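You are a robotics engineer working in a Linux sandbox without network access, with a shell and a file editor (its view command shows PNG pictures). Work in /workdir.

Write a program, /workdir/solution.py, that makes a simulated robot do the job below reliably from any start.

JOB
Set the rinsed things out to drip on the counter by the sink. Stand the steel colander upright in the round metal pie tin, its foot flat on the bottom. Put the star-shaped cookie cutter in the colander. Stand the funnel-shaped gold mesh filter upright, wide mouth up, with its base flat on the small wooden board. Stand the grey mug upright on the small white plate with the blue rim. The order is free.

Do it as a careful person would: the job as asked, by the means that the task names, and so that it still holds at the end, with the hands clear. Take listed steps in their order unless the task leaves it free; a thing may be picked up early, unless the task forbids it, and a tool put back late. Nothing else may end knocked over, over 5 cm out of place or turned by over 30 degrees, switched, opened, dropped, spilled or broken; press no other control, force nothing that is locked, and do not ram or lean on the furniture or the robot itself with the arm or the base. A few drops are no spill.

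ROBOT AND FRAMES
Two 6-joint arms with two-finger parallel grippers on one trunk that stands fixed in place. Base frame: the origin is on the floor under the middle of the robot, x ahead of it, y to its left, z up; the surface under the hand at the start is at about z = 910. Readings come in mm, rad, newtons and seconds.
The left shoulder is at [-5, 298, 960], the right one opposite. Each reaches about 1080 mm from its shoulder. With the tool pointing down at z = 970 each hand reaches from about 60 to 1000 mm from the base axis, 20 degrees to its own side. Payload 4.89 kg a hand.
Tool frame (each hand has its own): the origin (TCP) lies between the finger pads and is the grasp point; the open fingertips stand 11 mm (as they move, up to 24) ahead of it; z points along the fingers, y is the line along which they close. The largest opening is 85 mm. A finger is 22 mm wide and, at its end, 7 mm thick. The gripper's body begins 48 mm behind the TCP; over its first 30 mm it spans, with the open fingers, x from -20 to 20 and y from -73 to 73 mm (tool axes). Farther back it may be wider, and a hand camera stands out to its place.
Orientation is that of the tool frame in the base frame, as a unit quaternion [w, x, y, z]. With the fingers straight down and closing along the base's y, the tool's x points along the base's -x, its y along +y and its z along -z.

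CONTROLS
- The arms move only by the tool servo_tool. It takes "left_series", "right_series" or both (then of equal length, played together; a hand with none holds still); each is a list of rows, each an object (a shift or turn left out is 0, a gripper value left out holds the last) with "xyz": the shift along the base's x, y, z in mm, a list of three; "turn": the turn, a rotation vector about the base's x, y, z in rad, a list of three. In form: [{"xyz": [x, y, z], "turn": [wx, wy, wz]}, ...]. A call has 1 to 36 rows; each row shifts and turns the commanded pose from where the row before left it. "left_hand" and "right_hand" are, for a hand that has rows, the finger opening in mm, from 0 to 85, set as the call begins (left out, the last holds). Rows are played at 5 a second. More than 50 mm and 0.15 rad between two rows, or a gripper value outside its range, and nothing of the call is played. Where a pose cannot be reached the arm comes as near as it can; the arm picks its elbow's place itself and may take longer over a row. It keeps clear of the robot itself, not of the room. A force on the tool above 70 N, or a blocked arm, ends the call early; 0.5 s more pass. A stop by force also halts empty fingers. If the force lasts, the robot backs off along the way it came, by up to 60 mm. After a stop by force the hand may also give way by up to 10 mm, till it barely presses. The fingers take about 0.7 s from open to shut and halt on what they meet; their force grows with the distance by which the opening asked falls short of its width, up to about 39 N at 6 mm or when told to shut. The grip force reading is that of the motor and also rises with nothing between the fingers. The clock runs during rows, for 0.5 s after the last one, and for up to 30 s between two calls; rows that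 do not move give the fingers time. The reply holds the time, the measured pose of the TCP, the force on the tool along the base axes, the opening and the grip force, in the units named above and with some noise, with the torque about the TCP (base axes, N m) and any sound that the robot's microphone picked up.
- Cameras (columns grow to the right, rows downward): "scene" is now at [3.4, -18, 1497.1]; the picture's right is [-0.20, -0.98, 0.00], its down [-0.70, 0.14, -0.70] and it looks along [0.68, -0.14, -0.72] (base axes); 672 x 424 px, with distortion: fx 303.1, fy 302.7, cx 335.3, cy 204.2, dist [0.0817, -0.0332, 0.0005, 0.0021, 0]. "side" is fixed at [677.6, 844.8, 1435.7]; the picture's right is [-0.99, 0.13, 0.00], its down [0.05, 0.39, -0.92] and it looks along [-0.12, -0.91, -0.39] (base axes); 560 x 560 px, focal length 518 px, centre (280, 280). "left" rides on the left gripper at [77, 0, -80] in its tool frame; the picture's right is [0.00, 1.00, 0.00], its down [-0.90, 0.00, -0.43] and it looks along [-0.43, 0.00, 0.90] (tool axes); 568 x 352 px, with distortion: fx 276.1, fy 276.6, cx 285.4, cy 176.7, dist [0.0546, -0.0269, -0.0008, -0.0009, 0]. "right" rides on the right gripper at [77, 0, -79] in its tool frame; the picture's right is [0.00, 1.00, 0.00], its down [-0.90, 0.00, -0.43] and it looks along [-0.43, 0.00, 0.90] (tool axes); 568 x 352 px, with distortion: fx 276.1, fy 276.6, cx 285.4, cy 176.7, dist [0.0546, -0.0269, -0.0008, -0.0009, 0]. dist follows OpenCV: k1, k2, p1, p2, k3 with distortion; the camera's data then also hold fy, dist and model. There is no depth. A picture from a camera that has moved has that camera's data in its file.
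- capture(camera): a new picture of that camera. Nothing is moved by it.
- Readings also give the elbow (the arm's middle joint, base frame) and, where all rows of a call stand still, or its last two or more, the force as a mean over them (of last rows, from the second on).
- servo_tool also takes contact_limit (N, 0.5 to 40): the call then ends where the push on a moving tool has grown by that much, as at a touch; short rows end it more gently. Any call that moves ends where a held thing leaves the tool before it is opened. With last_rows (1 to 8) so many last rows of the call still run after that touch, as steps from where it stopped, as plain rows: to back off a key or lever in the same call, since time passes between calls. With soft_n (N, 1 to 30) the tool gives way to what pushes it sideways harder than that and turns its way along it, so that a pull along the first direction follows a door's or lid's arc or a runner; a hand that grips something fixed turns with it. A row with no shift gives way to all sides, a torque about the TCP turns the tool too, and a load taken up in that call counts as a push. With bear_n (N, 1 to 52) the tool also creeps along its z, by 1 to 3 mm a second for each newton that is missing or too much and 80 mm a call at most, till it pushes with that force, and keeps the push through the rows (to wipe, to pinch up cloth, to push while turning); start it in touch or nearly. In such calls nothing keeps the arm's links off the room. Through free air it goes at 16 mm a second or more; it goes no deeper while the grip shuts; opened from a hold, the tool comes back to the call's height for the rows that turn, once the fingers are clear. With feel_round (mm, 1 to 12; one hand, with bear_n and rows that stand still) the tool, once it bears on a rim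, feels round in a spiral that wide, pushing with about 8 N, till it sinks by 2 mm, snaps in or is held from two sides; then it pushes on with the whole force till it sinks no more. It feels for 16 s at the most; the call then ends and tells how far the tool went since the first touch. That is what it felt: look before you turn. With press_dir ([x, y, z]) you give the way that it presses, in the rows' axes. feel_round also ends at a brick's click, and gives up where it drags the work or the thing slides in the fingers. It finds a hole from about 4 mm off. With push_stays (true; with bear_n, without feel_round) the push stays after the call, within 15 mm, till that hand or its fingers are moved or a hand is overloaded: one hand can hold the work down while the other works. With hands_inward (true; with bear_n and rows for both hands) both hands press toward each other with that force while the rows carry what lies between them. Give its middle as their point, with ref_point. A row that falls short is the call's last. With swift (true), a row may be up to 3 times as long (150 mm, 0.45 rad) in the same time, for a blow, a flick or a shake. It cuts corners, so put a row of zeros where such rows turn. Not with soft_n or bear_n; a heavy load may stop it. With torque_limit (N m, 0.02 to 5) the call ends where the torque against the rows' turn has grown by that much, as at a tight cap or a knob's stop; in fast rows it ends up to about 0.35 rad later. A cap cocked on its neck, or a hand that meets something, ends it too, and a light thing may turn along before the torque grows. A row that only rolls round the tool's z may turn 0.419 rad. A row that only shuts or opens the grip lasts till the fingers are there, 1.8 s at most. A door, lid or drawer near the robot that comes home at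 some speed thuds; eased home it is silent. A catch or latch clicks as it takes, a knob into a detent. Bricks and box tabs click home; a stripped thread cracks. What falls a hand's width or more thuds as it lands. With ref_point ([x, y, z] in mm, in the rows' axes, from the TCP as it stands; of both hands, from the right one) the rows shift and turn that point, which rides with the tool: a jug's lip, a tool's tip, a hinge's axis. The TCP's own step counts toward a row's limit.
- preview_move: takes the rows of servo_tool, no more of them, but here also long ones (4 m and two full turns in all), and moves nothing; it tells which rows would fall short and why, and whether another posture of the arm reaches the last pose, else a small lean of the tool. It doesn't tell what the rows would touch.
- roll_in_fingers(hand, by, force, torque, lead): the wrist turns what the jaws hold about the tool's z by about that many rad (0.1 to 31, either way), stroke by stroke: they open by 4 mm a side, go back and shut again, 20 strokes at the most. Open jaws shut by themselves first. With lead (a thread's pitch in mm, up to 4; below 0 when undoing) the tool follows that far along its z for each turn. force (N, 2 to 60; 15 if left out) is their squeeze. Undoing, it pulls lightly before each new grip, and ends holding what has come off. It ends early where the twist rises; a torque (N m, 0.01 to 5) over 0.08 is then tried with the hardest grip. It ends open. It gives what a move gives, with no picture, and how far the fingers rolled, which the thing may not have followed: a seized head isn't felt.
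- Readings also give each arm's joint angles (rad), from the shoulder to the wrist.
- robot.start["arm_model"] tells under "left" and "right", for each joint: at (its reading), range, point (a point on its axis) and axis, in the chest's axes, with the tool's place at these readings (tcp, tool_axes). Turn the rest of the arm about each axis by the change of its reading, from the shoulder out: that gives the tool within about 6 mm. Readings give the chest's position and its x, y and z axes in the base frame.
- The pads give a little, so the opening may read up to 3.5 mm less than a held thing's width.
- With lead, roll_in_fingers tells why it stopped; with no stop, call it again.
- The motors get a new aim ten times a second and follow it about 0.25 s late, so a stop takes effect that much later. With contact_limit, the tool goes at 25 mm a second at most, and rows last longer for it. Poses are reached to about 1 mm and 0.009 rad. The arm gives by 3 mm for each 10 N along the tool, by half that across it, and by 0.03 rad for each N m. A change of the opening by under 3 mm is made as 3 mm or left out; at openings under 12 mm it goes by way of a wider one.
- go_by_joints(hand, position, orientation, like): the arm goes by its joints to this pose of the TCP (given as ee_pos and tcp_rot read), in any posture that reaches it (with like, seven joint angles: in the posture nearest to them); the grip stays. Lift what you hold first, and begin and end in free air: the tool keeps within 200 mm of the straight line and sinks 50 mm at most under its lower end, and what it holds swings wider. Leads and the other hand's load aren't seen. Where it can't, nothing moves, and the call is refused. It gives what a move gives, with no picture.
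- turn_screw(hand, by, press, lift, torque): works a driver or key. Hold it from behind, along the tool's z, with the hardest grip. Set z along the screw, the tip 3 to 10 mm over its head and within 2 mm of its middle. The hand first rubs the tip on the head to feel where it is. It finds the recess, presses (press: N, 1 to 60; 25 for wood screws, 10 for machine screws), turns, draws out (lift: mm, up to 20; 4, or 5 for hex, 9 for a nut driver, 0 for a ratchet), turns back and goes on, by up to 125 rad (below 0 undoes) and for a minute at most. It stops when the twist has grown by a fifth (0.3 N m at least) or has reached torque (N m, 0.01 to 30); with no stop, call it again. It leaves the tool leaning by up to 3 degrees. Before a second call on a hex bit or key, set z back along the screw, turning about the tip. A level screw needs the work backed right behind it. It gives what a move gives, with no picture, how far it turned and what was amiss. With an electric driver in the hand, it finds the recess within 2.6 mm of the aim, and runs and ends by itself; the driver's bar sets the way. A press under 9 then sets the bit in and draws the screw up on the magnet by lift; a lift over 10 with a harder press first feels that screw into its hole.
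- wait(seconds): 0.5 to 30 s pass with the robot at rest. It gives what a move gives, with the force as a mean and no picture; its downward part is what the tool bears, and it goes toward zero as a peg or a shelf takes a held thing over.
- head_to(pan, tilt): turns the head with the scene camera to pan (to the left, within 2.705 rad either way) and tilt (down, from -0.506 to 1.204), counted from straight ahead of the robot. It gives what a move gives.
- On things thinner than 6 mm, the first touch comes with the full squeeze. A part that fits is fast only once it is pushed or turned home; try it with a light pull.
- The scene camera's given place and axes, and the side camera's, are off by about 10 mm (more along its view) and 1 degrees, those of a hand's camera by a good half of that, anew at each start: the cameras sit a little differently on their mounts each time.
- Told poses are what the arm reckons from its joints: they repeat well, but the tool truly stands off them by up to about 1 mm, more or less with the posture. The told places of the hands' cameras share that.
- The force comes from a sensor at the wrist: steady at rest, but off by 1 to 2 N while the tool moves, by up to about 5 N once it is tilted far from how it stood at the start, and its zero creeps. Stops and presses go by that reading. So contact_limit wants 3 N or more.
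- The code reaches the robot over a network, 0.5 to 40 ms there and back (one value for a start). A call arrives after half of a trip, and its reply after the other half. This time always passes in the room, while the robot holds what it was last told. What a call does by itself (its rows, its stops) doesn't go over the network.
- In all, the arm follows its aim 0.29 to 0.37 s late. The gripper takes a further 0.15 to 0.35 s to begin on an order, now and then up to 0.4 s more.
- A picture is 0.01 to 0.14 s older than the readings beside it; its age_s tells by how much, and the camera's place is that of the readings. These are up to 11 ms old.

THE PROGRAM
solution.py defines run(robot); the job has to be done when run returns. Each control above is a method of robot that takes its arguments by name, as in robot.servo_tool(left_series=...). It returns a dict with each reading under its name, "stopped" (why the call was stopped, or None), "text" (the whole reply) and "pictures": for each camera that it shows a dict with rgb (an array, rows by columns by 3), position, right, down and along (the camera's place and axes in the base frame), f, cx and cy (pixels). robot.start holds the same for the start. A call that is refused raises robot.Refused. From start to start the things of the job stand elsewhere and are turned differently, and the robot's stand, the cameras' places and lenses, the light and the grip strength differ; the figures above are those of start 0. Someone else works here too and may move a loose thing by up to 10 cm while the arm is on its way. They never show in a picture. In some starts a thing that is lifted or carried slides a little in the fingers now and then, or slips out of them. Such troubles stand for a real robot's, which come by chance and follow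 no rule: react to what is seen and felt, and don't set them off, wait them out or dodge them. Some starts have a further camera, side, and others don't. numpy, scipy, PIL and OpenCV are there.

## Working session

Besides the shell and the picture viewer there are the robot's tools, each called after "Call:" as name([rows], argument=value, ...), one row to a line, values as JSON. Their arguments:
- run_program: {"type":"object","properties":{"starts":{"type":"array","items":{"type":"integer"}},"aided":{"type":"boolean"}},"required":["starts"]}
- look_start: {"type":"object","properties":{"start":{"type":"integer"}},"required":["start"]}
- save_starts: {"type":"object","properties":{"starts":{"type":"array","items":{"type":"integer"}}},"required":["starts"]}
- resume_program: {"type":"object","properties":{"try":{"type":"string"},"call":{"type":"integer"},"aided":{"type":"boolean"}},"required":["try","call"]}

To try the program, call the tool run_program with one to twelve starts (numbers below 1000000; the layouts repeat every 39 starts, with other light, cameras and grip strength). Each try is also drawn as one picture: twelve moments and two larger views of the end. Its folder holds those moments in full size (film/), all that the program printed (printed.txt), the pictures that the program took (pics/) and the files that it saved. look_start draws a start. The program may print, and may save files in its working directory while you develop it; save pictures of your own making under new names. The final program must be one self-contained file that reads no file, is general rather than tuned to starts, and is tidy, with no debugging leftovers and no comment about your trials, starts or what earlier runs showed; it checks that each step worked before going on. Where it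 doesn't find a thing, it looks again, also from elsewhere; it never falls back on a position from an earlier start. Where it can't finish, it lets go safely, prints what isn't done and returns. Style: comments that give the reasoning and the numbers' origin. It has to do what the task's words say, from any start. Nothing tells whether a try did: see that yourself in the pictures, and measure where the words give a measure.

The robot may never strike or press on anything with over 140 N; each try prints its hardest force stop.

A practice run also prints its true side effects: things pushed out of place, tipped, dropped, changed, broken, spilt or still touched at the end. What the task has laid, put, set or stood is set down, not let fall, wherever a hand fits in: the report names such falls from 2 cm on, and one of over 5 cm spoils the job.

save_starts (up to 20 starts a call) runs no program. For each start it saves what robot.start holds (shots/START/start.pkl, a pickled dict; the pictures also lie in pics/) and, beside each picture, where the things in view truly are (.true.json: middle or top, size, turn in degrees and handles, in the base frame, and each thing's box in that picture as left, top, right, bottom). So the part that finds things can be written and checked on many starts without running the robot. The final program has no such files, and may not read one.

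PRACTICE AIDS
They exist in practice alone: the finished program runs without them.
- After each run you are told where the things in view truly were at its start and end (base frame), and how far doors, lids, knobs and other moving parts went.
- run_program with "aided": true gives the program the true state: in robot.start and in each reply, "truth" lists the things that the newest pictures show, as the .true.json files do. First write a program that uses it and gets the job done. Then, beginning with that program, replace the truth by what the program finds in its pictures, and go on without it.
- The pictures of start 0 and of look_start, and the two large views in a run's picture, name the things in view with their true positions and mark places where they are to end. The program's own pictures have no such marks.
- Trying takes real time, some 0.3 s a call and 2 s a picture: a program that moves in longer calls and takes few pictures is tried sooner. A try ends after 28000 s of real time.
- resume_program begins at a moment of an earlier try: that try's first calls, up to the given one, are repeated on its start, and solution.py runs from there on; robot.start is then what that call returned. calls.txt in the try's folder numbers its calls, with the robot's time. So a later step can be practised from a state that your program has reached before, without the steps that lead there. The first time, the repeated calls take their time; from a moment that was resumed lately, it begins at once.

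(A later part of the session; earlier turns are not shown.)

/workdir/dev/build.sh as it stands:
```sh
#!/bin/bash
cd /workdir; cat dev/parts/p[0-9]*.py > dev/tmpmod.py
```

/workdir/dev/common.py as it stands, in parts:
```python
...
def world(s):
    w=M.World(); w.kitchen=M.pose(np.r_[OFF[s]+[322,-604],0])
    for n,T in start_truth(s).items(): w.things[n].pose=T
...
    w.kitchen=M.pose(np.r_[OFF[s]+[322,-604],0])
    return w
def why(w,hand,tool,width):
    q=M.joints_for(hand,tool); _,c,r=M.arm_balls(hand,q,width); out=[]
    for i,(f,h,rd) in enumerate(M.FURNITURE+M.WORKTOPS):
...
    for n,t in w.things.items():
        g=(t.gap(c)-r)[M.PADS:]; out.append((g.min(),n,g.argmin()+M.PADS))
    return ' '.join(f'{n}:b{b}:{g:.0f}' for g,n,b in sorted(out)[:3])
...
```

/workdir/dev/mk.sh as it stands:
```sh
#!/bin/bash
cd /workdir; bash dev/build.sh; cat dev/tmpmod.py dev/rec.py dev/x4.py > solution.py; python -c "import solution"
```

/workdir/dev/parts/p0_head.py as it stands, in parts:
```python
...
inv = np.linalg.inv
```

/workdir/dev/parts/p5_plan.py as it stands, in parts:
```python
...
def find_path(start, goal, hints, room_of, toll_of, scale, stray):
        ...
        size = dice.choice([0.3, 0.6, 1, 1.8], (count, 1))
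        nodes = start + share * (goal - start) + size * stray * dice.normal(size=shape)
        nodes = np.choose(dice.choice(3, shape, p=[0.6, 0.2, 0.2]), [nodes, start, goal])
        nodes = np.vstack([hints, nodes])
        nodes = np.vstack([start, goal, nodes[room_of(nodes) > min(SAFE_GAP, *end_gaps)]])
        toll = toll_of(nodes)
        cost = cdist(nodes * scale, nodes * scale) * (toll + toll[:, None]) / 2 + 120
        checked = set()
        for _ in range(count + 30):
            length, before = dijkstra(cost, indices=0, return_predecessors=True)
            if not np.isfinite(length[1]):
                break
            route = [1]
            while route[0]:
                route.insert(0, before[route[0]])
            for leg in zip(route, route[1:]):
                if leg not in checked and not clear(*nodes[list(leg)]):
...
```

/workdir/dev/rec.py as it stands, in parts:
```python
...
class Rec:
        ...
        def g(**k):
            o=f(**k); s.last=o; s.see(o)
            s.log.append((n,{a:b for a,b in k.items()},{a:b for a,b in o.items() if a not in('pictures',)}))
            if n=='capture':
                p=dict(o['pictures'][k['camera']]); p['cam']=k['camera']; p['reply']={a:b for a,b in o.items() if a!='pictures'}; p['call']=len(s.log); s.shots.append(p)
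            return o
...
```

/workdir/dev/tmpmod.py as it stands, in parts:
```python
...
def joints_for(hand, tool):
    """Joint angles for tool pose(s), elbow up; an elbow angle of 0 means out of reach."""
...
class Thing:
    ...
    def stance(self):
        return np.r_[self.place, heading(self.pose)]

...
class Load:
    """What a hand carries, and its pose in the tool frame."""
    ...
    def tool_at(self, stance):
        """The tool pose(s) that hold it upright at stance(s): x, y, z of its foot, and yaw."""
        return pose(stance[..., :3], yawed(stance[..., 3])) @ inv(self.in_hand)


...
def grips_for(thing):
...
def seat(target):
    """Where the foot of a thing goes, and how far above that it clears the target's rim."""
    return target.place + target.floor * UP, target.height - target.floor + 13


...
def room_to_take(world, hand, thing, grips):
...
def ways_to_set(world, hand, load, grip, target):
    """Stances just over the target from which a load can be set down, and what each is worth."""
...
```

```bash
cd /workdir && cat dev/parts/p6_rig.py dev/parts/p7_eyes.py dev/parts/p8_job.py
```

```text
# ---------------------------------------------------------------- moving

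# Paces in mm and rad a row, of which there are five a second (the limit is 50 and 0.15).
BRISK, STEADY, SLOW, CREEP = (42.0, 0.13), (20.0, 0.08), (8.0, 0.04), (1.5, 0.02)
TOUCH = 4.0                  # N; the reading of a moving tool is off by up to 2


class Rig:
    """The robot, driven by the poses of its tools.  One arm is out at a time."""

    def __init__(self, robot, world):
        self.robot, self.world = robot, world
        self.note(robot.start)

    def note(self, reply):
        self.reply = reply
        self.world.arms = {hand: (joints_for(hand, self.tool(hand)), self.width(hand))
                           for hand in INWARD}

    def tool(self, hand):
        axes = Rotation.from_quat(np.roll(self.reply[hand + "_tcp_rot"], -1)).as_matrix()
        return pose(self.reply[hand + "_ee_pos"], axes)

    def width(self, hand):
        return float(np.clip(self.reply[hand + "_width"], 0, FULL_OPEN))

    def picture(self, camera):
        return self.robot.capture(camera=camera)["pictures"][camera]

    def play(self, hand, tools, **options):
        """One row for each tool pose; returns why the call stopped early, or None."""
        rows = [{"xyz": (b[:3, 3] - a[:3, 3]).tolist(),
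                 "turn": turn_between(a[:3, :3], b[:3, :3]).tolist()}
                for a, b in zip([self.tool(hand), *tools], tools)]
        self.note(self.robot.servo_tool(**{hand + "_series": rows}, **options))
        return self.reply["stopped"]

    def open_to(self, hand, width):
        self.play(hand, [self.tool(hand)], **{hand + "_hand": float(width)})

    def follow(self, hand, tool_at, pace, **options):
        """Go along tool_at(0 to 1), easing in and out; returns why it stopped early, or None."""
        probe = tool_at(np.linspace(0, 1, 13))
        need = max((np.array(apart(a, b)) / pace).max() for a, b in zip(probe, probe[1:]))
        count = int(np.ceil(12 * need)) + 2
        steps = np.minimum(np.minimum(np.arange(count) + 1, count - np.arange(count)), 3)
        tools = tool_at(np.cumsum(steps) / steps.sum())
        for part in np.array_split(tools, (count + 35) // 36):
            if self.play(hand, part, **options):
                return self.reply["stopped"]
            # A row out of reach is not reported as a stop.
            shift, twist = apart(self.tool(hand), part[-1])
            if shift > 6 or twist > 0.05:
                raise Trouble(f"the {hand} hand fell {shift:.0f} mm and {twist:.2f} rad short")
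        return None

    def glide(self, hand, goal, pace=SLOW, **options):
        """Go straight to a tool pose; returns why it stopped early, or None."""
        start = self.tool(hand)
        shift, twist = goal[:3, 3] - start[:3, 3], turn_between(start[:3, :3], goal[:3, :3])
        return self.follow(hand, lambda share: pose(start[:3, 3] + np.outer(share, shift),
                                                    turn(np.outer(share, twist)) @ start[:3, :3]),
                           pace, **options)

    def travel(self, hand, path, tool_of, pace, **options):
        """Go along the legs of a planned path."""
        for a, b in zip(path, path[1:]):
            stopped = self.follow(hand, lambda share: tool_of(a + np.outer(share, b - a)),
                                  pace, **options)
            if stopped:
                raise Trouble(f"the {hand} arm was stopped on its way: {stopped}")

    def swing(self, hand, goal, width=FULL_OPEN):
        """Take an empty hand to these joint angles by a clear way."""
        start = self.world.arms[hand][0]
        if np.abs((goal - start) * JOINT_MM).max() < 3 and abs(self.width(hand) - width) < 3:
            return
        path = plan_swing(self.world, hand, goal, width)
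        self.travel(hand, path, lambda joints: arm_at(hand, joints)[0], BRISK,
                    **{hand + "_hand": float(width)})

    def go(self, hand, tool, width=FULL_OPEN):
        """Take an empty hand to a tool pose, once the other one is out of the way."""
        for other in INWARD.keys() - {hand}:
            self.swing(other, PARKED)
        self.swing(hand, joints_for(hand, tool), width)


# ---------------------------------------------------------------- looking

# Spots (kitchen frame) whose pictures, from 300 mm, cover the counter and the sink's ledge.
SURVEY = [(520, 860), (470, 540), (170, 600), (170, 200), (440, 170)]
SECOND_SURVEY = [(310, 330), (310, 30), (310, 700), (500, 340), (90, 400), (520, 760)]
WORK_AREA = (10, 600, -120, 1000)
# How far a fitted pose may stray (x, y, z, turns): a camera on its mount, as the task tells
# it, and a thing that stands on a known level.
ON_MOUNT, STANDING = (3, 3, 7, .011, .011, .011), (6, 6, 0.5, 0, 0, .15)


class Eyes:
    """Keeps the world's poses up to date from the hand cameras."""

    def __init__(self, rig, world):
        self.rig, self.world = rig, world
        self.mounts = {hand: Unknown(np.eye(4), ON_MOUNT) for hand in INWARD}
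        self.pads = []       # sightings of the pads, which tie each camera to its fingers

    def snap(self, hand):
        """A new picture, with the robot's own parts masked out."""
        view = View(self.rig.picture(hand), self.mounts[hand],
                    self.rig.tool(hand), self.rig.width(hand))
        self.mask_robot(view, hand)
        return view

    def mask_robot(self, view, hand):
        fingers, mask = hand_balls(view.width), 0 * view.blocked
        fingers = fingers[fingers[:, 0] < 40]
        view.paint_balls(mask, apply(view.tool, fingers[:, :3]), fingers[:, 3])
        for other in INWARD.keys() - {hand}:
            view.paint_balls(mask, *arm_balls(other, *self.world.arms[other])[1:])
        view.blocked = cv2.dilate(mask, np.ones((5, 5)))

    def mask(self, view, height, but=()):
        """What hides a level in a view: the robot, and the things that stand higher."""
        mask = view.blocked.copy()
        for thing in self.world.known():
            points = apply(thing.pose, thing.balls[0] * [1.06, 1.06, 1.02])
            if thing not in but and points[:, 2].max() > height + 2:
                points[:, 2] = np.maximum(points[:, 2], height)
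                view.paint_hull(mask, apply(inv(view.pose), points))
        return mask

    def find_kitchen(self):
        """Place the kitchen before any arm moves, since the wall cabinet hangs at hand height."""
        views = [self.snap(hand) for hand in INWARD]
        for view, hand in zip(views, INWARD):
            fit_mount(view)
            self.pads.append(Sighting(view, Unknown(view.tool), pad_outline(view.width),
                                      0 * view.blocked))
            self.mask_robot(view, hand)
        yaws, total = rad(np.arange(-10, 11, 2)), 0
        for view in views + [View(self.rig.picture("scene"), Unknown(np.eye(4)))]:
            chart = Chart([view], self.mask, np.eye(4), (0, 1200, -1500, 1200), 5.0)
            # The cameras disagree by up to 15 mm.
            total = total + ndimage.maximum_filter(chart.search(KITCHEN_OUTLINE, 0, yaws), (1, 7, 7))
        score, self.world.kitchen = chart.peaks(ndimage.gaussian_filter(total, (0.7, 1.5, 1.5)), 0, yaws)[0]
        self.adjust(views, (16, 12, 10, 8, 6, 5, 4))
        return views

    def adjust(self, views, reaches):
        """Fit the kitchen, the things found so far and the cameras' mounts to all pictures."""
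        kitchen = Unknown(self.world.kitchen, (15, 15, 0, 0, 0, .03))
        things = {thing: Unknown(thing.pose, STANDING) for thing in self.world.known()}
        sightings = [Sighting(view, kitchen, KITCHEN_OUTLINE, self.mask(view, COUNTER))
                     for view in views]
        for thing, unknown in things.items():
            sightings += self.sightings(thing, unknown, views)
        fit(sightings + self.pads, [kitchen, *things.values(), *self.mounts.values()], reaches)
        self.world.kitchen = kitchen.pose
        for thing, unknown in things.items():
            thing.pose = unknown.pose

    def sightings(self, thing, unknown, views, outline=None):
        outline = outline or OUTLINES[thing.name]
        top = apply(unknown.pose, outline.points)[:, 2].mean()
        but = [thing, self.world.holder(thing, unknown.pose[:3, 3])]
        return [Sighting(view, unknown, outline, self.mask(view, top, but)) for view in views]

    def search(self, thing, views, area):
        """The likeliest upright poses of a thing in an area of the kitchen: one for each level."""
        world, outline, poses = self.world, OUTLINES[thing.name], []
        yaws = YAWS.get(thing.name, [0.0])
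        for holder, ground, within in world.levels(thing):
            limits = np.c_[area, within]
            limits = np.r_[limits[0].max(), limits[1].min(), limits[2].max(), limits[3].min()]
            if (limits[::2] >= limits[1::2]).any():
                continue
            chart = Chart(views, lambda view, height: self.mask(view, height, [thing, holder]),
                          world.kitchen, limits + (thing.radius + 8) * np.array([-1, 1, -1, 1]))
            allowed = world.over(limits, chart.places) & world.free_for(thing, chart.places, holder)
            poses += chart.peaks(allowed * chart.search(outline, ground, yaws), ground, yaws, 5)
        return sorted(poses, key=lambda peak: -peak[0])[:6]

    def believe(self, thing, sightings):
        """How far over its threshold (1) the credit for a thing is."""
        score = credit(sightings) / CREDIBLE[thing.name]
        return min(score, darkness(sightings) / 0.3) if thing.name == "cutter" else score

    def find(self, thing, views, area=WORK_AREA):
        """Search an area for a thing; where it is found, it gets that pose."""
        found = []
        for _, guess in self.search(thing, views, area):
            unknown = Unknown(guess, STANDING)
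            sightings = self.sightings(thing, unknown, views)
            fit(sightings, [unknown])
            found.append((self.believe(thing, sightings), unknown.pose))
        score, where = max(found, key=lambda one: one[0], default=(0, None))
        self.note("find", thing, score, where)
        if score < 1:
            return False
        thing.pose = where
        self.turn_to_handle(thing, views)
        return True

    def turn_to_handle(self, thing, views):
        """Turn a round thing to where its handles are seen; tells whether that is plain."""
        if thing.name not in HANDLES:
            return True
        sightings = self.sightings(thing, Unknown(thing.pose), views, HANDLES[thing.name])
        for sighting in sightings:
            sighting.view.paint_hull(sighting.mask, apply(
                inv(sighting.view.pose) @ thing.pose, ring(thing.radius + 1, thing.height)))
        yaws = rad(np.arange(0, 360 if thing.name == "mug" else 180, 2))
        turns = pose(axes=yawed(yaws))
        scores = sum(trust(s) * s.view.match(s.outline, thing.pose @ turns, s.mask)[0]
                     for s in sightings) / len(HANDLES[thing.name].points)
        thing.pose = thing.pose @ turns[scores.argmax()]
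        self.note("handle", thing, scores.max() - np.roll(scores, -scores.argmax())[12:-12].max(), thing.pose)
        return scores.max() > np.roll(scores, -scores.argmax())[12:-12].max() + 0.12

    def confirm(self, thing, view):
        """Whether a thing stands within 10 mm of where it is thought to; corrects its pose."""
        unknown = Unknown(thing.pose, STANDING)
        sightings = self.sightings(thing, unknown, [view])
        near = np.arange(-9, 9.1, 1.5)
        yaws = {"board": rad([-3, 0, 3]), "cutter": rad(np.arange(-32, 33, 8))}.get(thing.name, [0])
        settle(sightings, changes(near, near, [0], [0], [0], yaws))
        self.note("confirm", thing, self.believe(thing, sightings), unknown.pose)
        if self.believe(thing, sightings) < 1:
            return False
        thing.pose = unknown.pose
        return True

    def follow_load(self, load, view):
        """Whether the load is still in the fingers; finds how it has slid or swung there."""
        thing = load.thing
        if thing.name == "cutter":
            held = 40 < view.width < 64              # the star is 44 to 58 mm across
        else:
            pinch = pose(14 * UP)                    # about the middle of the pads' hold
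            unknown = Unknown(view.tool @ pinch, (2, 1, 4, .1, .1, .02))
            outline = OUTLINES[thing.name].moved(inv(pinch) @ load.in_hand)
            swings = rad(np.arange(-21, 22, 1.5))
            score = settle([Sighting(view, unknown, outline, view.blocked)],
                           changes([0], [0], [-3, 0, 3, 6, 10], swings, swings, [0]))
            held = score > 0.75 * CREDIBLE[thing.name]
            self.note("load", thing, score / CREDIBLE[thing.name], unknown.pose @ inv(pinch) @ load.in_hand)
            if held:
                load.in_hand = inv(view.tool) @ unknown.pose @ inv(pinch) @ load.in_hand
        if held:
            self.world.move(thing, view.tool @ load.in_hand)
        return held

    def around(self, thing, reach):
        x, y, _ = self.world.in_kitchen(thing.place)
        return x - reach, x + reach, y - reach, y + reach

    def look_at(self, point, distance=300, not_from=()):
        """A picture of a point, by the hand that gets the best view that is not a known one."""
        eyes = [view.pose[:3, 3] for view in not_from]
        options = {hand: plan_look(self.world, hand, point, distance, eyes) for hand in INWARD}
        hand = max(options, key=lambda hand: options[hand][0])
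        if not np.isfinite(options[hand][0]):
            raise Trouble("no hand can get a view")
        self.rig.go(hand, options[hand][1])
        return self.snap(hand)

    def spots(self, places):
        return apply(self.world.kitchen, np.array([(x, y, COUNTER + 30) for x, y in places]))

    def survey(self):
        views = self.find_kitchen()
        for spot in self.spots(SURVEY):
            with contextlib.suppress(Trouble):
                views.append(self.look_at(spot))
        self.adjust(views, (8, 6, 5, 4, 3))
        things = [self.world.things[name] for name in OUTLINES]
        for spot in [*self.spots(SECOND_SURVEY), None]:
            if all([thing.pose is not None or self.find(thing, views) for thing in things]):
                break
            if spot is not None:
                with contextlib.suppress(Trouble):
                    views.append(self.look_at(spot, not_from=views))
        self.adjust(views, (4, 3, 2.5, 2, 2))
        self.world.surveyed = True
        for thing in self.world.known():
            self.make_sure_of_handle(thing, views)

    def make_sure_of_handle(self, thing, views):
        for _ in range(2):
            if self.turn_to_handle(thing, views):
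                return
            views = views + [self.look_at(thing.place + thing.height * UP, 220, views)]
        self.turn_to_handle(thing, views)

    def hunt(self, thing):
        """Look for a thing where it was last seen, then round there, then everywhere."""
        views = []
        last = [] if thing.pose is None else [thing.place + thing.height / 2 * UP] * 2
        for spot in [*last, *self.spots(SURVEY + SECOND_SURVEY)]:
            with contextlib.suppress(Trouble):
                views.append(self.look_at(spot, not_from=views))
                area = self.around(thing, 160) if len(views) <= len(last) else WORK_AREA
                if self.find(thing, views, area):
                    return self.make_sure_of_handle(thing, views)
        raise Trouble(f"the {thing.name} is nowhere to be seen")

    def note(self, *what):
        pass


# ---------------------------------------------------------------- the job

# How far the middle of a thing may be from that of its holder: the flat bottom's radius less
# the foot's.  The cutter only has to be inside the bowl.
LEEWAY = {"colander": 9.0, "mug": 13.0, "filter": 38.0, "cutter": 60.0}
ROUNDS = 6


class Job:
    def __init__(self, robot):
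        self.world = World()
        self.rig = Rig(robot, self.world)
        self.eyes = Eyes(self.rig, self.world)
        self.stale = set()   # things that may not be where they were last seen

    def in_place(self, thing, target):
        if thing.pose is None or target.pose is None:
            return False
        offset = thing.place - seat(target)[0]
        return np.linalg.norm(offset[:2]) < LEEWAY[thing.name] and abs(offset[2]) < 5

    def expect(self, thing, view):
        if not self.eyes.confirm(thing, view):
            raise Trouble(f"the {thing.name} is not seen where it should be")

    def take(self, hand, grip, thing):
        """Go round the wall with open fingers, looking on the way, and shut them."""
        rig = self.rig
        rig.go(hand, backed(thing.pose @ grip.tool, grip.way_in), grip.opening)
        self.expect(thing, self.eyes.snap(hand))
        try:
            for back in (grip.way_in, 0):
                if rig.glide(hand, backed(thing.pose @ grip.tool, back), contact_limit=TOUCH):
                    raise Trouble(f"the fingers met something on their way to the {thing.name}")
            self.expect(thing, self.eyes.snap(hand))
            if apart(rig.tool(hand), thing.pose @ grip.tool)[0] > 2:
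                rig.glide(hand, thing.pose @ grip.tool, contact_limit=TOUCH)
        except Trouble:
            self.let_go(hand, grip)
            raise
        rig.open_to(hand, 0)
        return Load(thing, inv(grip.tool))

    def look_with(self, hand, load):
        """A picture that shows the load still in the fingers."""
        view = self.eyes.snap(hand)
        if not self.eyes.follow_load(load, view):
            raise Dropped(f"the {load.thing.name} is not in the fingers")
        return view

    def lift(self, hand, load):
        """Raise the load till it hangs free and upright; it may sag in the pinch."""
        stance = load.thing.stance + [0, 0, LIFT, 0]
        for _ in range(3):
            self.rig.glide(hand, load.tool_at(stance))
            self.look_with(hand, load)
            if lean(load.thing.pose) < rad(3) and load.thing.place[2] > stance[2] - 5:
                return
        raise Trouble(f"the {load.thing.name} does not come up level")

    def carry(self, hand, load, goal, lowest=LIFT):
        start = load.thing.stance
        path = plan_carry(self.world, hand, load, self.rig.width(hand), start, goal, lowest)
        try:
            self.rig.travel(hand, path, load.tool_at, STEADY)
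        finally:
            self.world.move(load.thing, self.rig.tool(hand) @ load.in_hand)

    def lower(self, hand, load, foot):
        """Bring the load upright over this place and down till it touches; tells how high."""
        rig, now = self.rig, load.thing.stance
        for height, pace in ((now[2], SLOW), (foot[2] + 5, SLOW), (foot[2] - 12, CREEP)):
            if rig.glide(hand, load.tool_at(np.r_[foot[:2], height, now[3]]), pace,
                         contact_limit=TOUCH):
                break
        self.world.move(load.thing, rig.tool(hand) @ load.in_hand)
        return load.thing.place[2] - foot[2]

    def set_on(self, hand, grip, load, target):
        """Carry the load over the target and lower it till it stands there, still held."""
        thing = load.thing
        for _ in range(4):
            stances, value = ways_to_set(self.world, hand, load, grip, target)
            if not np.isfinite(value.max()):
                raise Trouble(f"there is no room to set the {thing.name} on the {target.name}")
            hover = stances[value.argmax()]
            self.carry(hand, load, hover)
            view = self.look_with(hand, load)
            if not self.eyes.confirm(target, view):
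                if not self.eyes.find(target, [view], self.eyes.around(target, 130)):
                    raise Trouble(f"the {target.name} is not seen where it should be")
                continue
            height = self.lower(hand, load, seat(target)[0])
            view = self.look_with(hand, load)
            self.eyes.note("touch", thing, height, thing.pose)
            if abs(height) < 6 and self.eyes.confirm(target, view) and self.in_place(thing, target):
                return
            self.rig.glide(hand, load.tool_at(np.r_[thing.place[:2], hover[2], thing.stance[3]]))
            self.look_with(hand, load)
        raise Trouble(f"the {thing.name} does not come to stand on the {target.name}")

    def let_go(self, hand, grip):
        """Open, and draw the fingers out the way they came."""
        self.rig.open_to(hand, grip.opening)
        self.rig.glide(hand, backed(self.rig.tool(hand), grip.way_in), contact_limit=2 * TOUCH)

    def put_back(self, hand, load, origin, over):
        """Return the load to where it stood, passing over things up to this height."""
        self.carry(hand, load, origin + [0, 0, over, 0], over)
        self.look_with(hand, load)
        self.lower(hand, load, origin[:3])

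    def move(self, thing, target):
        world = self.world
        hand, grip = plan_job(world, thing, target)
        origin = thing.stance
        load = self.take(hand, grip, thing)
        try:
            self.lift(hand, load)
            self.set_on(hand, grip, load, target)
        except Dropped:
            raise
        except Trouble:
            if self.eyes.follow_load(load, self.eyes.snap(hand)):
                self.put_back(hand, load, origin, max(thing.place[2] - origin[2], LIFT))
            raise
        finally:
            self.let_go(hand, grip)
        world.move(thing, pose(np.r_[thing.place[:2], seat(target)[0][2]], yawed(thing.stance[3])))
        self.expect(thing, self.eyes.snap(hand))

    def work(self):
        """Move what is not in place; after any trouble, look anew and try again."""
        self.eyes.survey()
        things = self.world.things
        self.stale = {thing for thing in things.values() if thing.pose is None}
        for _ in range(ROUNDS):
            for name, goal in GOALS.items():
                thing, target = things[name], things[goal]
                try:
                    for unsure in (target, thing):
                        if unsure in self.stale:
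                            self.eyes.hunt(unsure)
                            self.stale.remove(unsure)
                    if not self.in_place(thing, target):
                        self.move(thing, target)
                except Trouble as trouble:
                    print(f"{name}: {trouble}")
                    self.stale |= {thing, target}
            if not self.left_to_do():
                return

    def left_to_do(self):
        things = self.world.things
        return [name for name, goal in GOALS.items()
                if things[name] in self.stale or not self.in_place(things[name], things[goal])]


def run(robot):
    job = Job(robot)
    try:
        job.work()
    except (Trouble, robot.Refused) as trouble:
        print("stopped:", trouble)
    for hand in INWARD:
        with contextlib.suppress(Trouble, robot.Refused):
            job.rig.swing(hand, PARKED)
    for name in job.left_to_do():
        print(f"not done: the {name} is not known to be on the {GOALS[name]}")
```

```bash
cd /workdir && cat dev/rec.py dev/x4.py dev/common.py dev/t_plan.py dev/cal.py
```

```text
# ======== development only
import pickle, time
class Rec:
    def __init__(s,r): s.r=r; s.start=r.start; s.Refused=r.Refused; s.shots=[]; s.log=[]; s.truth={}; s.see(r.start)
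    def see(s,o):
        for t in (o.get('truth') or []): s.truth[t['name']]=t
    def __getattr__(s,n):
        f=getattr(s.r,n)
        def g(**k):
            o=f(**k); s.last=o; s.see(o)
            s.log.append((n,{a:b for a,b in k.items()},{a:b for a,b in o.items() if a not in('pictures',)}))
            if n=='capture':
                p=dict(o['pictures'][k['camera']]); p['cam']=k['camera']; p['reply']={a:b for a,b in o.items() if a!='pictures'}; p['call']=len(s.log); s.shots.append(p)
            return o
        return g
    def save(s): pickle.dump((s.shots,s.log),open('rec.pkl','wb'))
NAME={'colander':'colander','pie tin':'pie tin','star cookie cutter':'cutter','mesh filter cone':'filter','small board':'board','grey mug':'mug','side plate':'plate'}
_run=run
def run(robot):
    r=Rec(robot); notes=[]; lines=[]
    def note(self,kind,thing,score,T):
        t={NAME.get(n):v for n,v in r.truth.items()}.get(thing.name); s=f'#{len(r.log)} p{len(r.shots)-1} {kind} {thing.name} {score:.2f}'
        if T is not None:
            s+=f' at {np.round(T[:3,3],1).tolist()} yaw {np.degrees(heading(T)):.0f} lean {np.degrees(lean(T)):.1f}'
            if t:
                c=apply(T,np.array([[{'mug':18.7,'cutter':0}.get(thing.name,0),0,t['size'][2]/2]]))[0]
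                s+=f" err {np.round(c-t['centre'],1).tolist()} true yaw {t['yaw']:.0f} tilt {t['tilt']}"
        lines.append(s); notes.append((kind,thing.name,score,T,len(r.shots)-1,len(r.log),{n:x.pose for n,x in self.world.things.items()},{h:m.pose for h,m in self.mounts.items()},self.world.kitchen))
    Eyes.note=note
    play=Rig.play
    def play2(self,hand,tools,**o):
        st=play(self,hand,tools,**o); R=self.reply
        lines.append(f"#{len(r.log)} t{R['t']} {hand[0]} n{len(tools)} {o if o else ''} -> {R[hand+'_ee_pos']} F{R[hand+'_contact_force']} w{R[hand+'_width']} {st or ''} {R.get('sound') or ''}"); return st
    Rig.play=play2
    try: _run(r)
    finally:
        r.save(); pickle.dump(notes,open('notes.pkl','wb')); open('trace.txt','w').write('\n'.join(lines)+'\n')
from vis import *
from base import quat_to_R
import tmpmod as M, time, os
np.set_printoptions(precision=1,suppress=True,linewidth=200)
NAME={'colander':'colander','pie tin':'pie tin','star cookie cutter':'cutter','mesh filter cone':'filter','small board':'board','grey mug':'mug','side plate':'plate'}
def true_pose(t):
    c=np.array(t['centre'],float); y=np.radians(t['yaw']); n=NAME[t['name']]
    if n=='mug':
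        h=np.array(t['handles'][0])-c; y=np.arctan2(h[1],h[0]); c=c-18.7*M.level(y)
    if n=='cutter': c=c-2.9*M.level(y)
    c[2]=t['foot_top_z'][0]
    return M.pose(c,M.yawed(y))
def start_truth(s):
    T={}
    for f in glob.glob(f'/workdir/shots/{s}/pics/*.true.json'):
        for t in json.load(open(f))['things']:
            if t['name'] in NAME: T[NAME[t['name']]]=true_pose(t)
    return T
def start_views(s):
    st=pickle.load(open(f'/workdir/shots/{s}/start.pkl','rb')); V=[]
    cache=f'/workdir/dev/cache/m{s}.pkl'; C=pickle.load(open(cache,'rb')) if os.path.exists(cache) else {}
    for h in ('left','right'):
        m=M.Unknown(np.eye(4),(3,3,7,.011,.011,.011))
        v=M.View(st['pictures'][h],m,M.pose(st[h+'_ee_pos'],quat_to_R(st[h+'_tcp_rot'])),st[h+'_width'])
        if h in C: m.pose=C[h]
        else: M.fit_mount(v); C[h]=m.pose
        b=M.hand_balls(v.width); b=b[b[:,0]<40]; v.paint_balls(v.blocked,M.apply(v.tool,b[:,:3]),b[:,3]); v.blocked=cv2.dilate(v.blocked,np.ones((9,9)))
        v.rgb=st['pictures'][h]['rgb']; V.append(v)
    os.makedirs('/workdir/dev/cache',exist_ok=True); pickle.dump(C,open(cache,'wb'))
    return V
def draw(im,v,o,T,s=1,col=(0,255,0),mask=None):
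    px=v.trace(o,T)[0]
    if mask is not None: px=px[v.open_at(px,mask)]
    for u in px: cv2.circle(im,(int((u[0]+.5)*s),int((u[1]+.5)*s)),0 if s<2 else 1,col,-1)
OFF=pickle.load(open('/workdir/dev/off.pkl','rb'))
def world(s):
    w=M.World(); w.kitchen=M.pose(np.r_[OFF[s]+[322,-604],0])
    for n,T in start_truth(s).items(): w.things[n].pose=T
    w.surveyed=True; w.arms={h:(M.PARKED,85.) for h in M.INWARD}
    w.kitchen=M.pose(np.r_[OFF[s]+[322,-604],0])
    return w
def why(w,hand,tool,width):
    q=M.joints_for(hand,tool); _,c,r=M.arm_balls(hand,q,width); out=[]
    for i,(f,h,rd) in enumerate(M.FURNITURE+M.WORKTOPS):
        g=M.box_gap(w.kitchen@f,h,rd,c)-r; out.append((g.min(),f'F{i}',g.argmin()))
    for n,t in w.things.items():
        g=(t.gap(c)-r)[M.PADS:]; out.append((g.min(),n,g.argmin()+M.PADS))
    return ' '.join(f'{n}:b{b}:{g:.0f}' for g,n,b in sorted(out)[:3])
def load_rec(d):
    S,L=pickle.load(open(f'/workdir/runs/{d}/rec.pkl','rb')); s=int(d.split('start')[1])
    cur=dict(pickle.load(open(f'/workdir/shots/{s%39}/start.pkl','rb'))) if s<40 else {}
    k=0
    for i,(n,a,o) in enumerate(L):
        if 'left_ee_pos' in o: cur=o
        while k<len(S) and S[k]['call']==i+1:
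            p=S[k]; k+=1; p['state']=p.get('state',cur); p['truth']={NAME[t['name']]:t for t in (p['reply'].get('truth') or []) if t['name'] in NAME}
            if p['cam'] in M.INWARD: h=p['cam']; p['tool']=M.pose(p['state'][h+'_ee_pos'],quat_to_R(p['state'][h+'_tcp_rot'])); p['width']=min(p['state'][h+'_width'],85.)
    return S,L
SURV=sorted([os.path.basename(d) for d in glob.glob('/workdir/runs/00[67]_*')],key=lambda d:int(d.split('start')[1]))
from common import *
if __name__=='__main__':
  for s in eval(sys.argv[1]):
    if s==3: continue
    w=world(s); out=[]; t0=time.time()
    for a,b in M.GOALS.items():
        th,tg=w.things[a],w.things[b]; t1=time.time()
        try:
            hand,g=M.plan_job(w,th,tg); T=th.pose@g.tool
            for o in M.INWARD:
                if o!=hand: w.arms[o]=(M.PARKED,85.)
            p1=M.plan_swing(w,hand,M.joints_for(hand,M.backed(T,g.way_in)),g.opening)
            ld=M.Load(th,M.inv(g.tool)); st,v=M.ways_to_set(w,hand,ld,g,tg); hv=st[v.argmax()]
            p2=M.plan_carry(w,hand,ld,g.closed,th.stance+[0,0,20,0],hv)
            w.move(th,M.pose(M.seat(tg)[0],M.yawed(hv[3]))); w.arms[hand]=(M.joints_for(hand,M.backed(th.pose@g.tool,g.way_in)),g.opening)
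            out.append(f"{a[:3]} {hand[0]} t{180-np.degrees(M.lean(T)):.0f} s{len(p1)-1} z{[int(z-910) for z in p2[:,2]]} y{np.degrees(hv[3]-p2[0,3]):.0f} {time.time()-t1:.0f}s")
        except M.Trouble as x: out.append(f'{a[:3]} NONE {x}')
    print(s,' | '.join(out),flush=True)
from common import *
def block(v):
    v.blocked[:]=0
    b=M.hand_balls(v.width); b=b[b[:,0]<40]; v.paint_balls(v.blocked,M.apply(v.tool,b[:,:3]),b[:,3]); v.blocked=cv2.dilate(v.blocked,np.ones((9,9)))
def occl(v,w,name):
    m=v.blocked.copy()
    for n in ('colander','mug','filter'):
        if n!=name and not(name=='colander'): t=w.things[n]; v.paint_hull(m,M.apply(M.inv(v.pose)@t.pose,t.balls[0]*[1.04,1.04,1]))
    return m
def calibrated(d,refit=False):
    S,L=load_rec(d); s=int(d.split('start')[1]); w=world(s)
    mounts={h:M.Unknown(np.eye(4),(3,3,7,.011,.011,.011)) for h in M.INWARD}
    V=[]
    for p in S:
        if 'tool' in p: v=M.View(p,mounts[p['cam']],p['tool'],p['width']); v.rgb=p['rgb']; v.hand=p['cam']; V.append(v)
    f=f'/workdir/dev/cache/c{d}.pkl'
    if os.path.exists(f):
        for h,T in pickle.load(open(f,'rb')).items(): mounts[h].pose=T
    else:
        for v in V[:2]: M.fit_mount(v)
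        refit=True
    for v in V: block(v)
    if refit:
        sg=[M.Sighting(v,M.Unknown(v.tool),M.pad_outline(v.width),0*v.blocked) for v in V[:2]] if refit!='nopads' else []
        for n,t in w.things.items():
            if n!='cutter': sg+=[M.Sighting(v,M.Unknown(t.pose),M.OUTLINES[n],occl(v,w,n)) for v in V]
        M.fit(sg,list(mounts.values()),(8,6,5,4,3,2.5,2,2))
        pickle.dump({h:m.pose for h,m in mounts.items()},open(f,'wb'))
        for v in V: block(v)
    return w,V
class ReplayRig:
    def __init__(s,S,w): s.S=S; s.k=-1; s.w=w; s.state=S[0]['state']
    def picture(s,cam):
        s.k+=1; p=s.S[s.k]; assert p['cam']==cam,(p['cam'],cam); s.state=p['state']; s.w.arms={h:(M.joints_for(h,s.tool(h)),s.width(h)) for h in M.INWARD}; return p
    def tool(s,h): return M.pose(s.state[h+'_ee_pos'],quat_to_R(s.state[h+'_tcp_rot']))
    def width(s,h): return min(85.,s.state[h+'_width'])
def judge(sg):
    out=[]
    for s in sg:
        a,b=s.view.match(s.outline,s.what.pose,s.mask); out.append((a,b))
    a,b=np.array(out).T; n=len(sg[0].outline.points); return (a/(b+.15*n)).max()
```

View /workdir/start0/pics/000_scene.png

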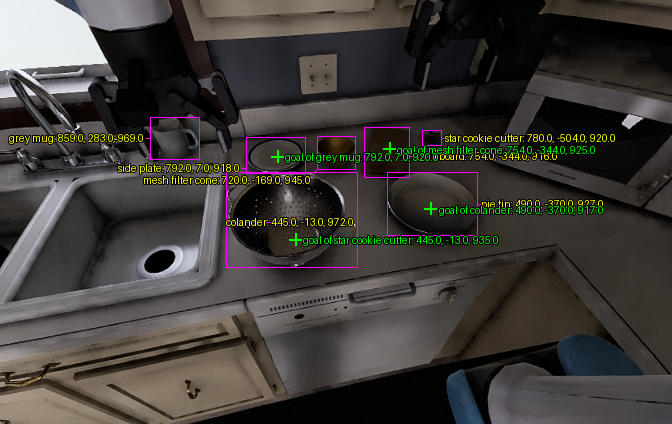

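```bash
cd /workdir && bash dev/build.sh && cat > dev/t_dbg.py <<'EOF'
from common import *
w=world(0); th,tg=w.things['cutter'],w.things['colander']
grips=M.grips_for(th)
for hand in M.INWARD:
    room=M.room_to_take(w,hand,th,grips); print(hand,np.sort(room)[::-1][:8])
    i=room.argmax(); g=grips[i]; ld=M.Load(th,M.inv(g.tool))
    st,v=M.ways_to_set(w,hand,ld,g,tg); print(v)
    foot,cl=M.seat(tg); s=np.r_[foot,th.stance[3]]; T=ld.tool_at(s)
    print(why(w,hand,T,52),'|',why(w,hand,T,76))
EOF
python dev/t_dbg.py
```

```text
left [-inf -inf -inf -inf -inf -inf -inf -inf]
[-0.   0.7  1.5  2.3  3.1  3.9  4.7  5.5  6.2  7.   7.8  8.6  9.4  8.6  7.8  7.   6.2  2.  -inf -inf -inf -inf -inf -inf -inf]
colander:b53:1 F14:b0:24 F2:b79:142 | colander:b53:1 F14:b0:31 F2:b79:142
right [28.5 28.5 28.  24.7 24.7  4.   4.   0.9]
[ 0.5 -inf -inf -inf -inf -inf -inf  6.   2.8 -inf  5.5  9.1  9.9  9.1  8.4  7.6  6.8  1.7 -inf -inf -inf -inf -inf -inf -inf]
colander:b84:10 F14:b0:26 F16:b28:132 | colander:b84:10 F14:b0:31 F16:b26:127
```

```bash
cd /workdir && cat > dev/t_dbg.py <<'EOF'
from common import *
w=world(0); th,tg=w.things['cutter'],w.things['colander']
grips=M.grips_for(th); hand='right'
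room=M.room_to_take(w,hand,th,grips)
i=room.argmax(); g=grips[i]; ld=M.Load(th,M.inv(g.tool))
st,v=M.ways_to_set(w,hand,ld,g,tg); hv=st[v.argmax()]; s0=th.stance+[0,0,20,0]
print(s0,hv)
for z in (930,960,1000,1030,1048,1055,1070):
    S=np.linspace(s0,hv,15); S[:,2]=z
    print(z,w.room(hand,M.joints_for(hand,ld.tool_at(S)),52,ld,alone=True))
EOF
python dev/t_dbg.py
```

```text
[ 782.3 -505.7  930.     2.5] [ 445.   -13.  1048.     2.5]
930 [ 20.   20.    8.3   8.    8.    8.    8.   15.1  20.   -7.8 -38.4 -14.   -7.2  -2.9  -2.5]
960 [28.7 28.7 28.7 28.8 33.7 37.  28.4 29.6 40.8  9.3 -8.8 -9.5 -5.9  5.1 21.2]
1000 [-11.3 -11.3 -11.3 -11.   -2.2  14.3  34.5  51.8  60.   41.9  16.3  -8.1  -2.5  26.6  42.8]
1030 [-41.3 -41.3 -41.3 -40.3 -22.1  -3.4  14.2  34.9  57.   60.   20.5  -1.3  -1.9  35.8  58.6]
1048 [-59.3 -59.3 -59.3 -48.8 -31.1 -15.9   5.6  28.5  51.9  60.   25.1  13.2  13.5  41.3  60. ]
1055 [-66.3 -66.3 -66.3 -48.8 -37.6 -19.4   3.4  26.9  50.7  60.   29.6  20.2  20.3  44.7  60. ]
1070 [-81.3 -81.3 -72.9 -54.3 -46.7 -22.6   1.5  23.7  44.9  60.   41.4  35.1  35.2  54.1  60. ]
```

```bash
cd /workdir && sed -i 's/for _ in range(count + 30):/for _ in range(400):/' dev/parts/p5_plan.py && bash dev/build.sh && time python dev/t_plan.py "range(0,39,4)"
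```

```text
0 cut r t30 s3 z[20, 34, 138, 138] y0 2s | col r t24 s2 z[20, 46, 46] y0 2s | fil r t34 s2 z[20, 25] y-15 1s | mug l t52 s2 z[31, 30] y0 1s
4 cut r t15 s2 z[20, 138, 138] y0 1s | col r t24 s2 z[20, 46, 46] y0 2s | fil r t49 s4 z[20, 25] y0 5s | mug l t47 s2 z[31, 30] y0 0s
8 cut r t30 s2 z[20, 52, 138, 138] y30 1s | col r t24 s2 z[20, 46, 46] y-15 3s | fil r t28 s2 z[20, 25] y0 1s | mug l t41 s2 z[31, 30] y-30 0s
12 cut r t15 s2 z[20, 138, 138] y0 1s | col r t24 s3 z[20, 46, 46] y0 2s | fil r t28 s2 z[20, 52, 25] y0 1s | mug l t41 s2 z[31, 30, 30] y0 2s
16 cut r t15 s2 z[20, 52, 52, 138, 138] y60 2s | col r t24 s2 z[20, 46, 46] y0 1s | fil r t34 s2 z[20, 20, 25] y15 1s | mug NONE there is no clear way
20 cut r t15 s2 z[20, 52, 52, 138, 138] y0 2s | col r t24 s2 z[20, 46, 46] y0 2s | fil r t28 s2 z[20, 90, 52, 25] y0 1s | mug r t41 s3 z[31, 31, 30] y0 2s
24 cut r t30 s2 z[20, 20, 138, 138] y0 1s | col r t24 s2 z[20, 46, 46] y-15 10s | fil r t28 s2 z[20, 25] y0 1s | mug l t35 s2 z[31, 24, 31, 30] y0 2s
28 cut r t15 s2 z[20, 138, 138] y0 1s | col r t24 s2 z[20, 46, 46] y0 1s | fil r t34 s2 z[20, 25, 25] y-30 1s | mug r t35 s3 z[31, 30] y-30 0s
32 cut r t15 s2 z[20, 138, 138] y45 2s | col r t24 s2 z[20, 46, 46] y0 2s | fil r t34 s3 z[20, 90, 52, 25] y45 2s | mug l t47 s2 z[31, 30] y0 0s
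36 cut r t15 s2 z[20, 34, 138, 138] y0 2s | col r t24 s2 z[20, 46, 46] y0 2s | fil r t34 s3 z[20, 90, 25] y15 2s | mug l t41 s2 z[31, 30, 30] y0 0s
real	1m15.101s
user	1m8.465s
sys	0m0.245s
```

```bash
cd /workdir && bash dev/mk.sh
```

```text
(no output)
```

Call:
run_program(starts=[0], aided=true)

```text
start 0: the program ran to its end; ended at 762 s after 338 calls; force stops 0; side effects: cutter star was dropped, not set down; colander was let fall 2 cm into its place; star cookie cutter was let fall 10 cm into its place; picture: runs/008_start0/film.png
truly, at the start (base frame, mm): mesh filter cone middle [720.0, -169.0, 945.0], turned -91.0 degrees; small board middle [754.0, -344.0, 916.0], turned 67.0 degrees; colander middle [445.0, -13.0, 972.0], turned 51.0 degrees; pie tin middle [490.0, -370.0, 927.0], turned -90.0 degrees; star cookie cutter middle [780.0, -504.0, 920.0], turned 143.0 degrees; grey mug middle [859.0, 283.0, 969.0], turned -103.0 degrees; side plate middle [792.0, 7.0, 918.0], turned -109.0 degrees
truly, at the end (base frame, mm): mesh filter cone middle [750.0, -346.0, 957.0], turned -82.0 degrees; small board middle [754.0, -344.0, 916.0], turned 67.0 degrees; colander middle [440.0, -17.0, 972.0], turned 48.0 degrees; pie tin middle [490.0, -370.0, 927.0], turned -90.0 degrees; star cookie cutter middle [434.0, -28.0, 942.0], turned 106.0 degrees; grey mug middle [859.0, 283.0, 969.0], turned -103.0 degrees; side plate middle [792.0, 7.0, 918.0], turned -109.0 degrees; dishwasher dial middle [322.0, -385.0, 762.0], turned to -0.0 degrees (shut 0.0, open 210.0)
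truly, parts that move: dishwasher dial turns from 0 (shut) to 210 (open) degrees: -0 at the start, -0 to -0 on the way, -0 at the end; faucet spout turns from 0 (shut) to 95 (open) degrees: 0 at the start, 0 to 0 on the way, 0 at the end; cold tap turns from 0 (shut) to 80 (open) degrees: 0 at the start, 0 to 0 on the way, 0 at the end; hot tap turns from 0 (shut) to 80 (open) degrees: 0 at the start, 0 to 0 on the way, 0 at the end; sink light switch turns from -18 (shut) to 18 (open) degrees: -18 at the start, -18 to -18 on the way, -18 at the end; disposal switch turns from -18 (shut) to 18 (open) degrees: -18 at the start, -18 to -18 on the way, -18 at the end; dishwasher start button slides from 0 (shut) to 2 (open) mm: -0 at the start, -0 to -0 on the way, -0 at the end; microwave door turns from 0 (shut) to 100 (open) degrees: 0 at the start, 0 to 0 on the way, 0 at the end
cutter: there is no clear way
colander: the colander is not in the fingers
mug: the mug is not seen where it should be
cutter: the cutter is nowhere to be seen
colander: the colander is not seen where it should be
mug: the mug is not seen where it should be
colander: the colander is not seen where it should be
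mug: the mug is not seen where it should be
colander: the colander is not seen where it should be
mug: the mug is not seen where it should be
colander: the colander is not seen where it should be
mug: the mug is not seen where it should be
colander: the colander is not seen where it should be
mug: the mug is not seen where it should be
not done: the colander is not known to be on the pie tin
not done: the mug is not known to be on the plate
```

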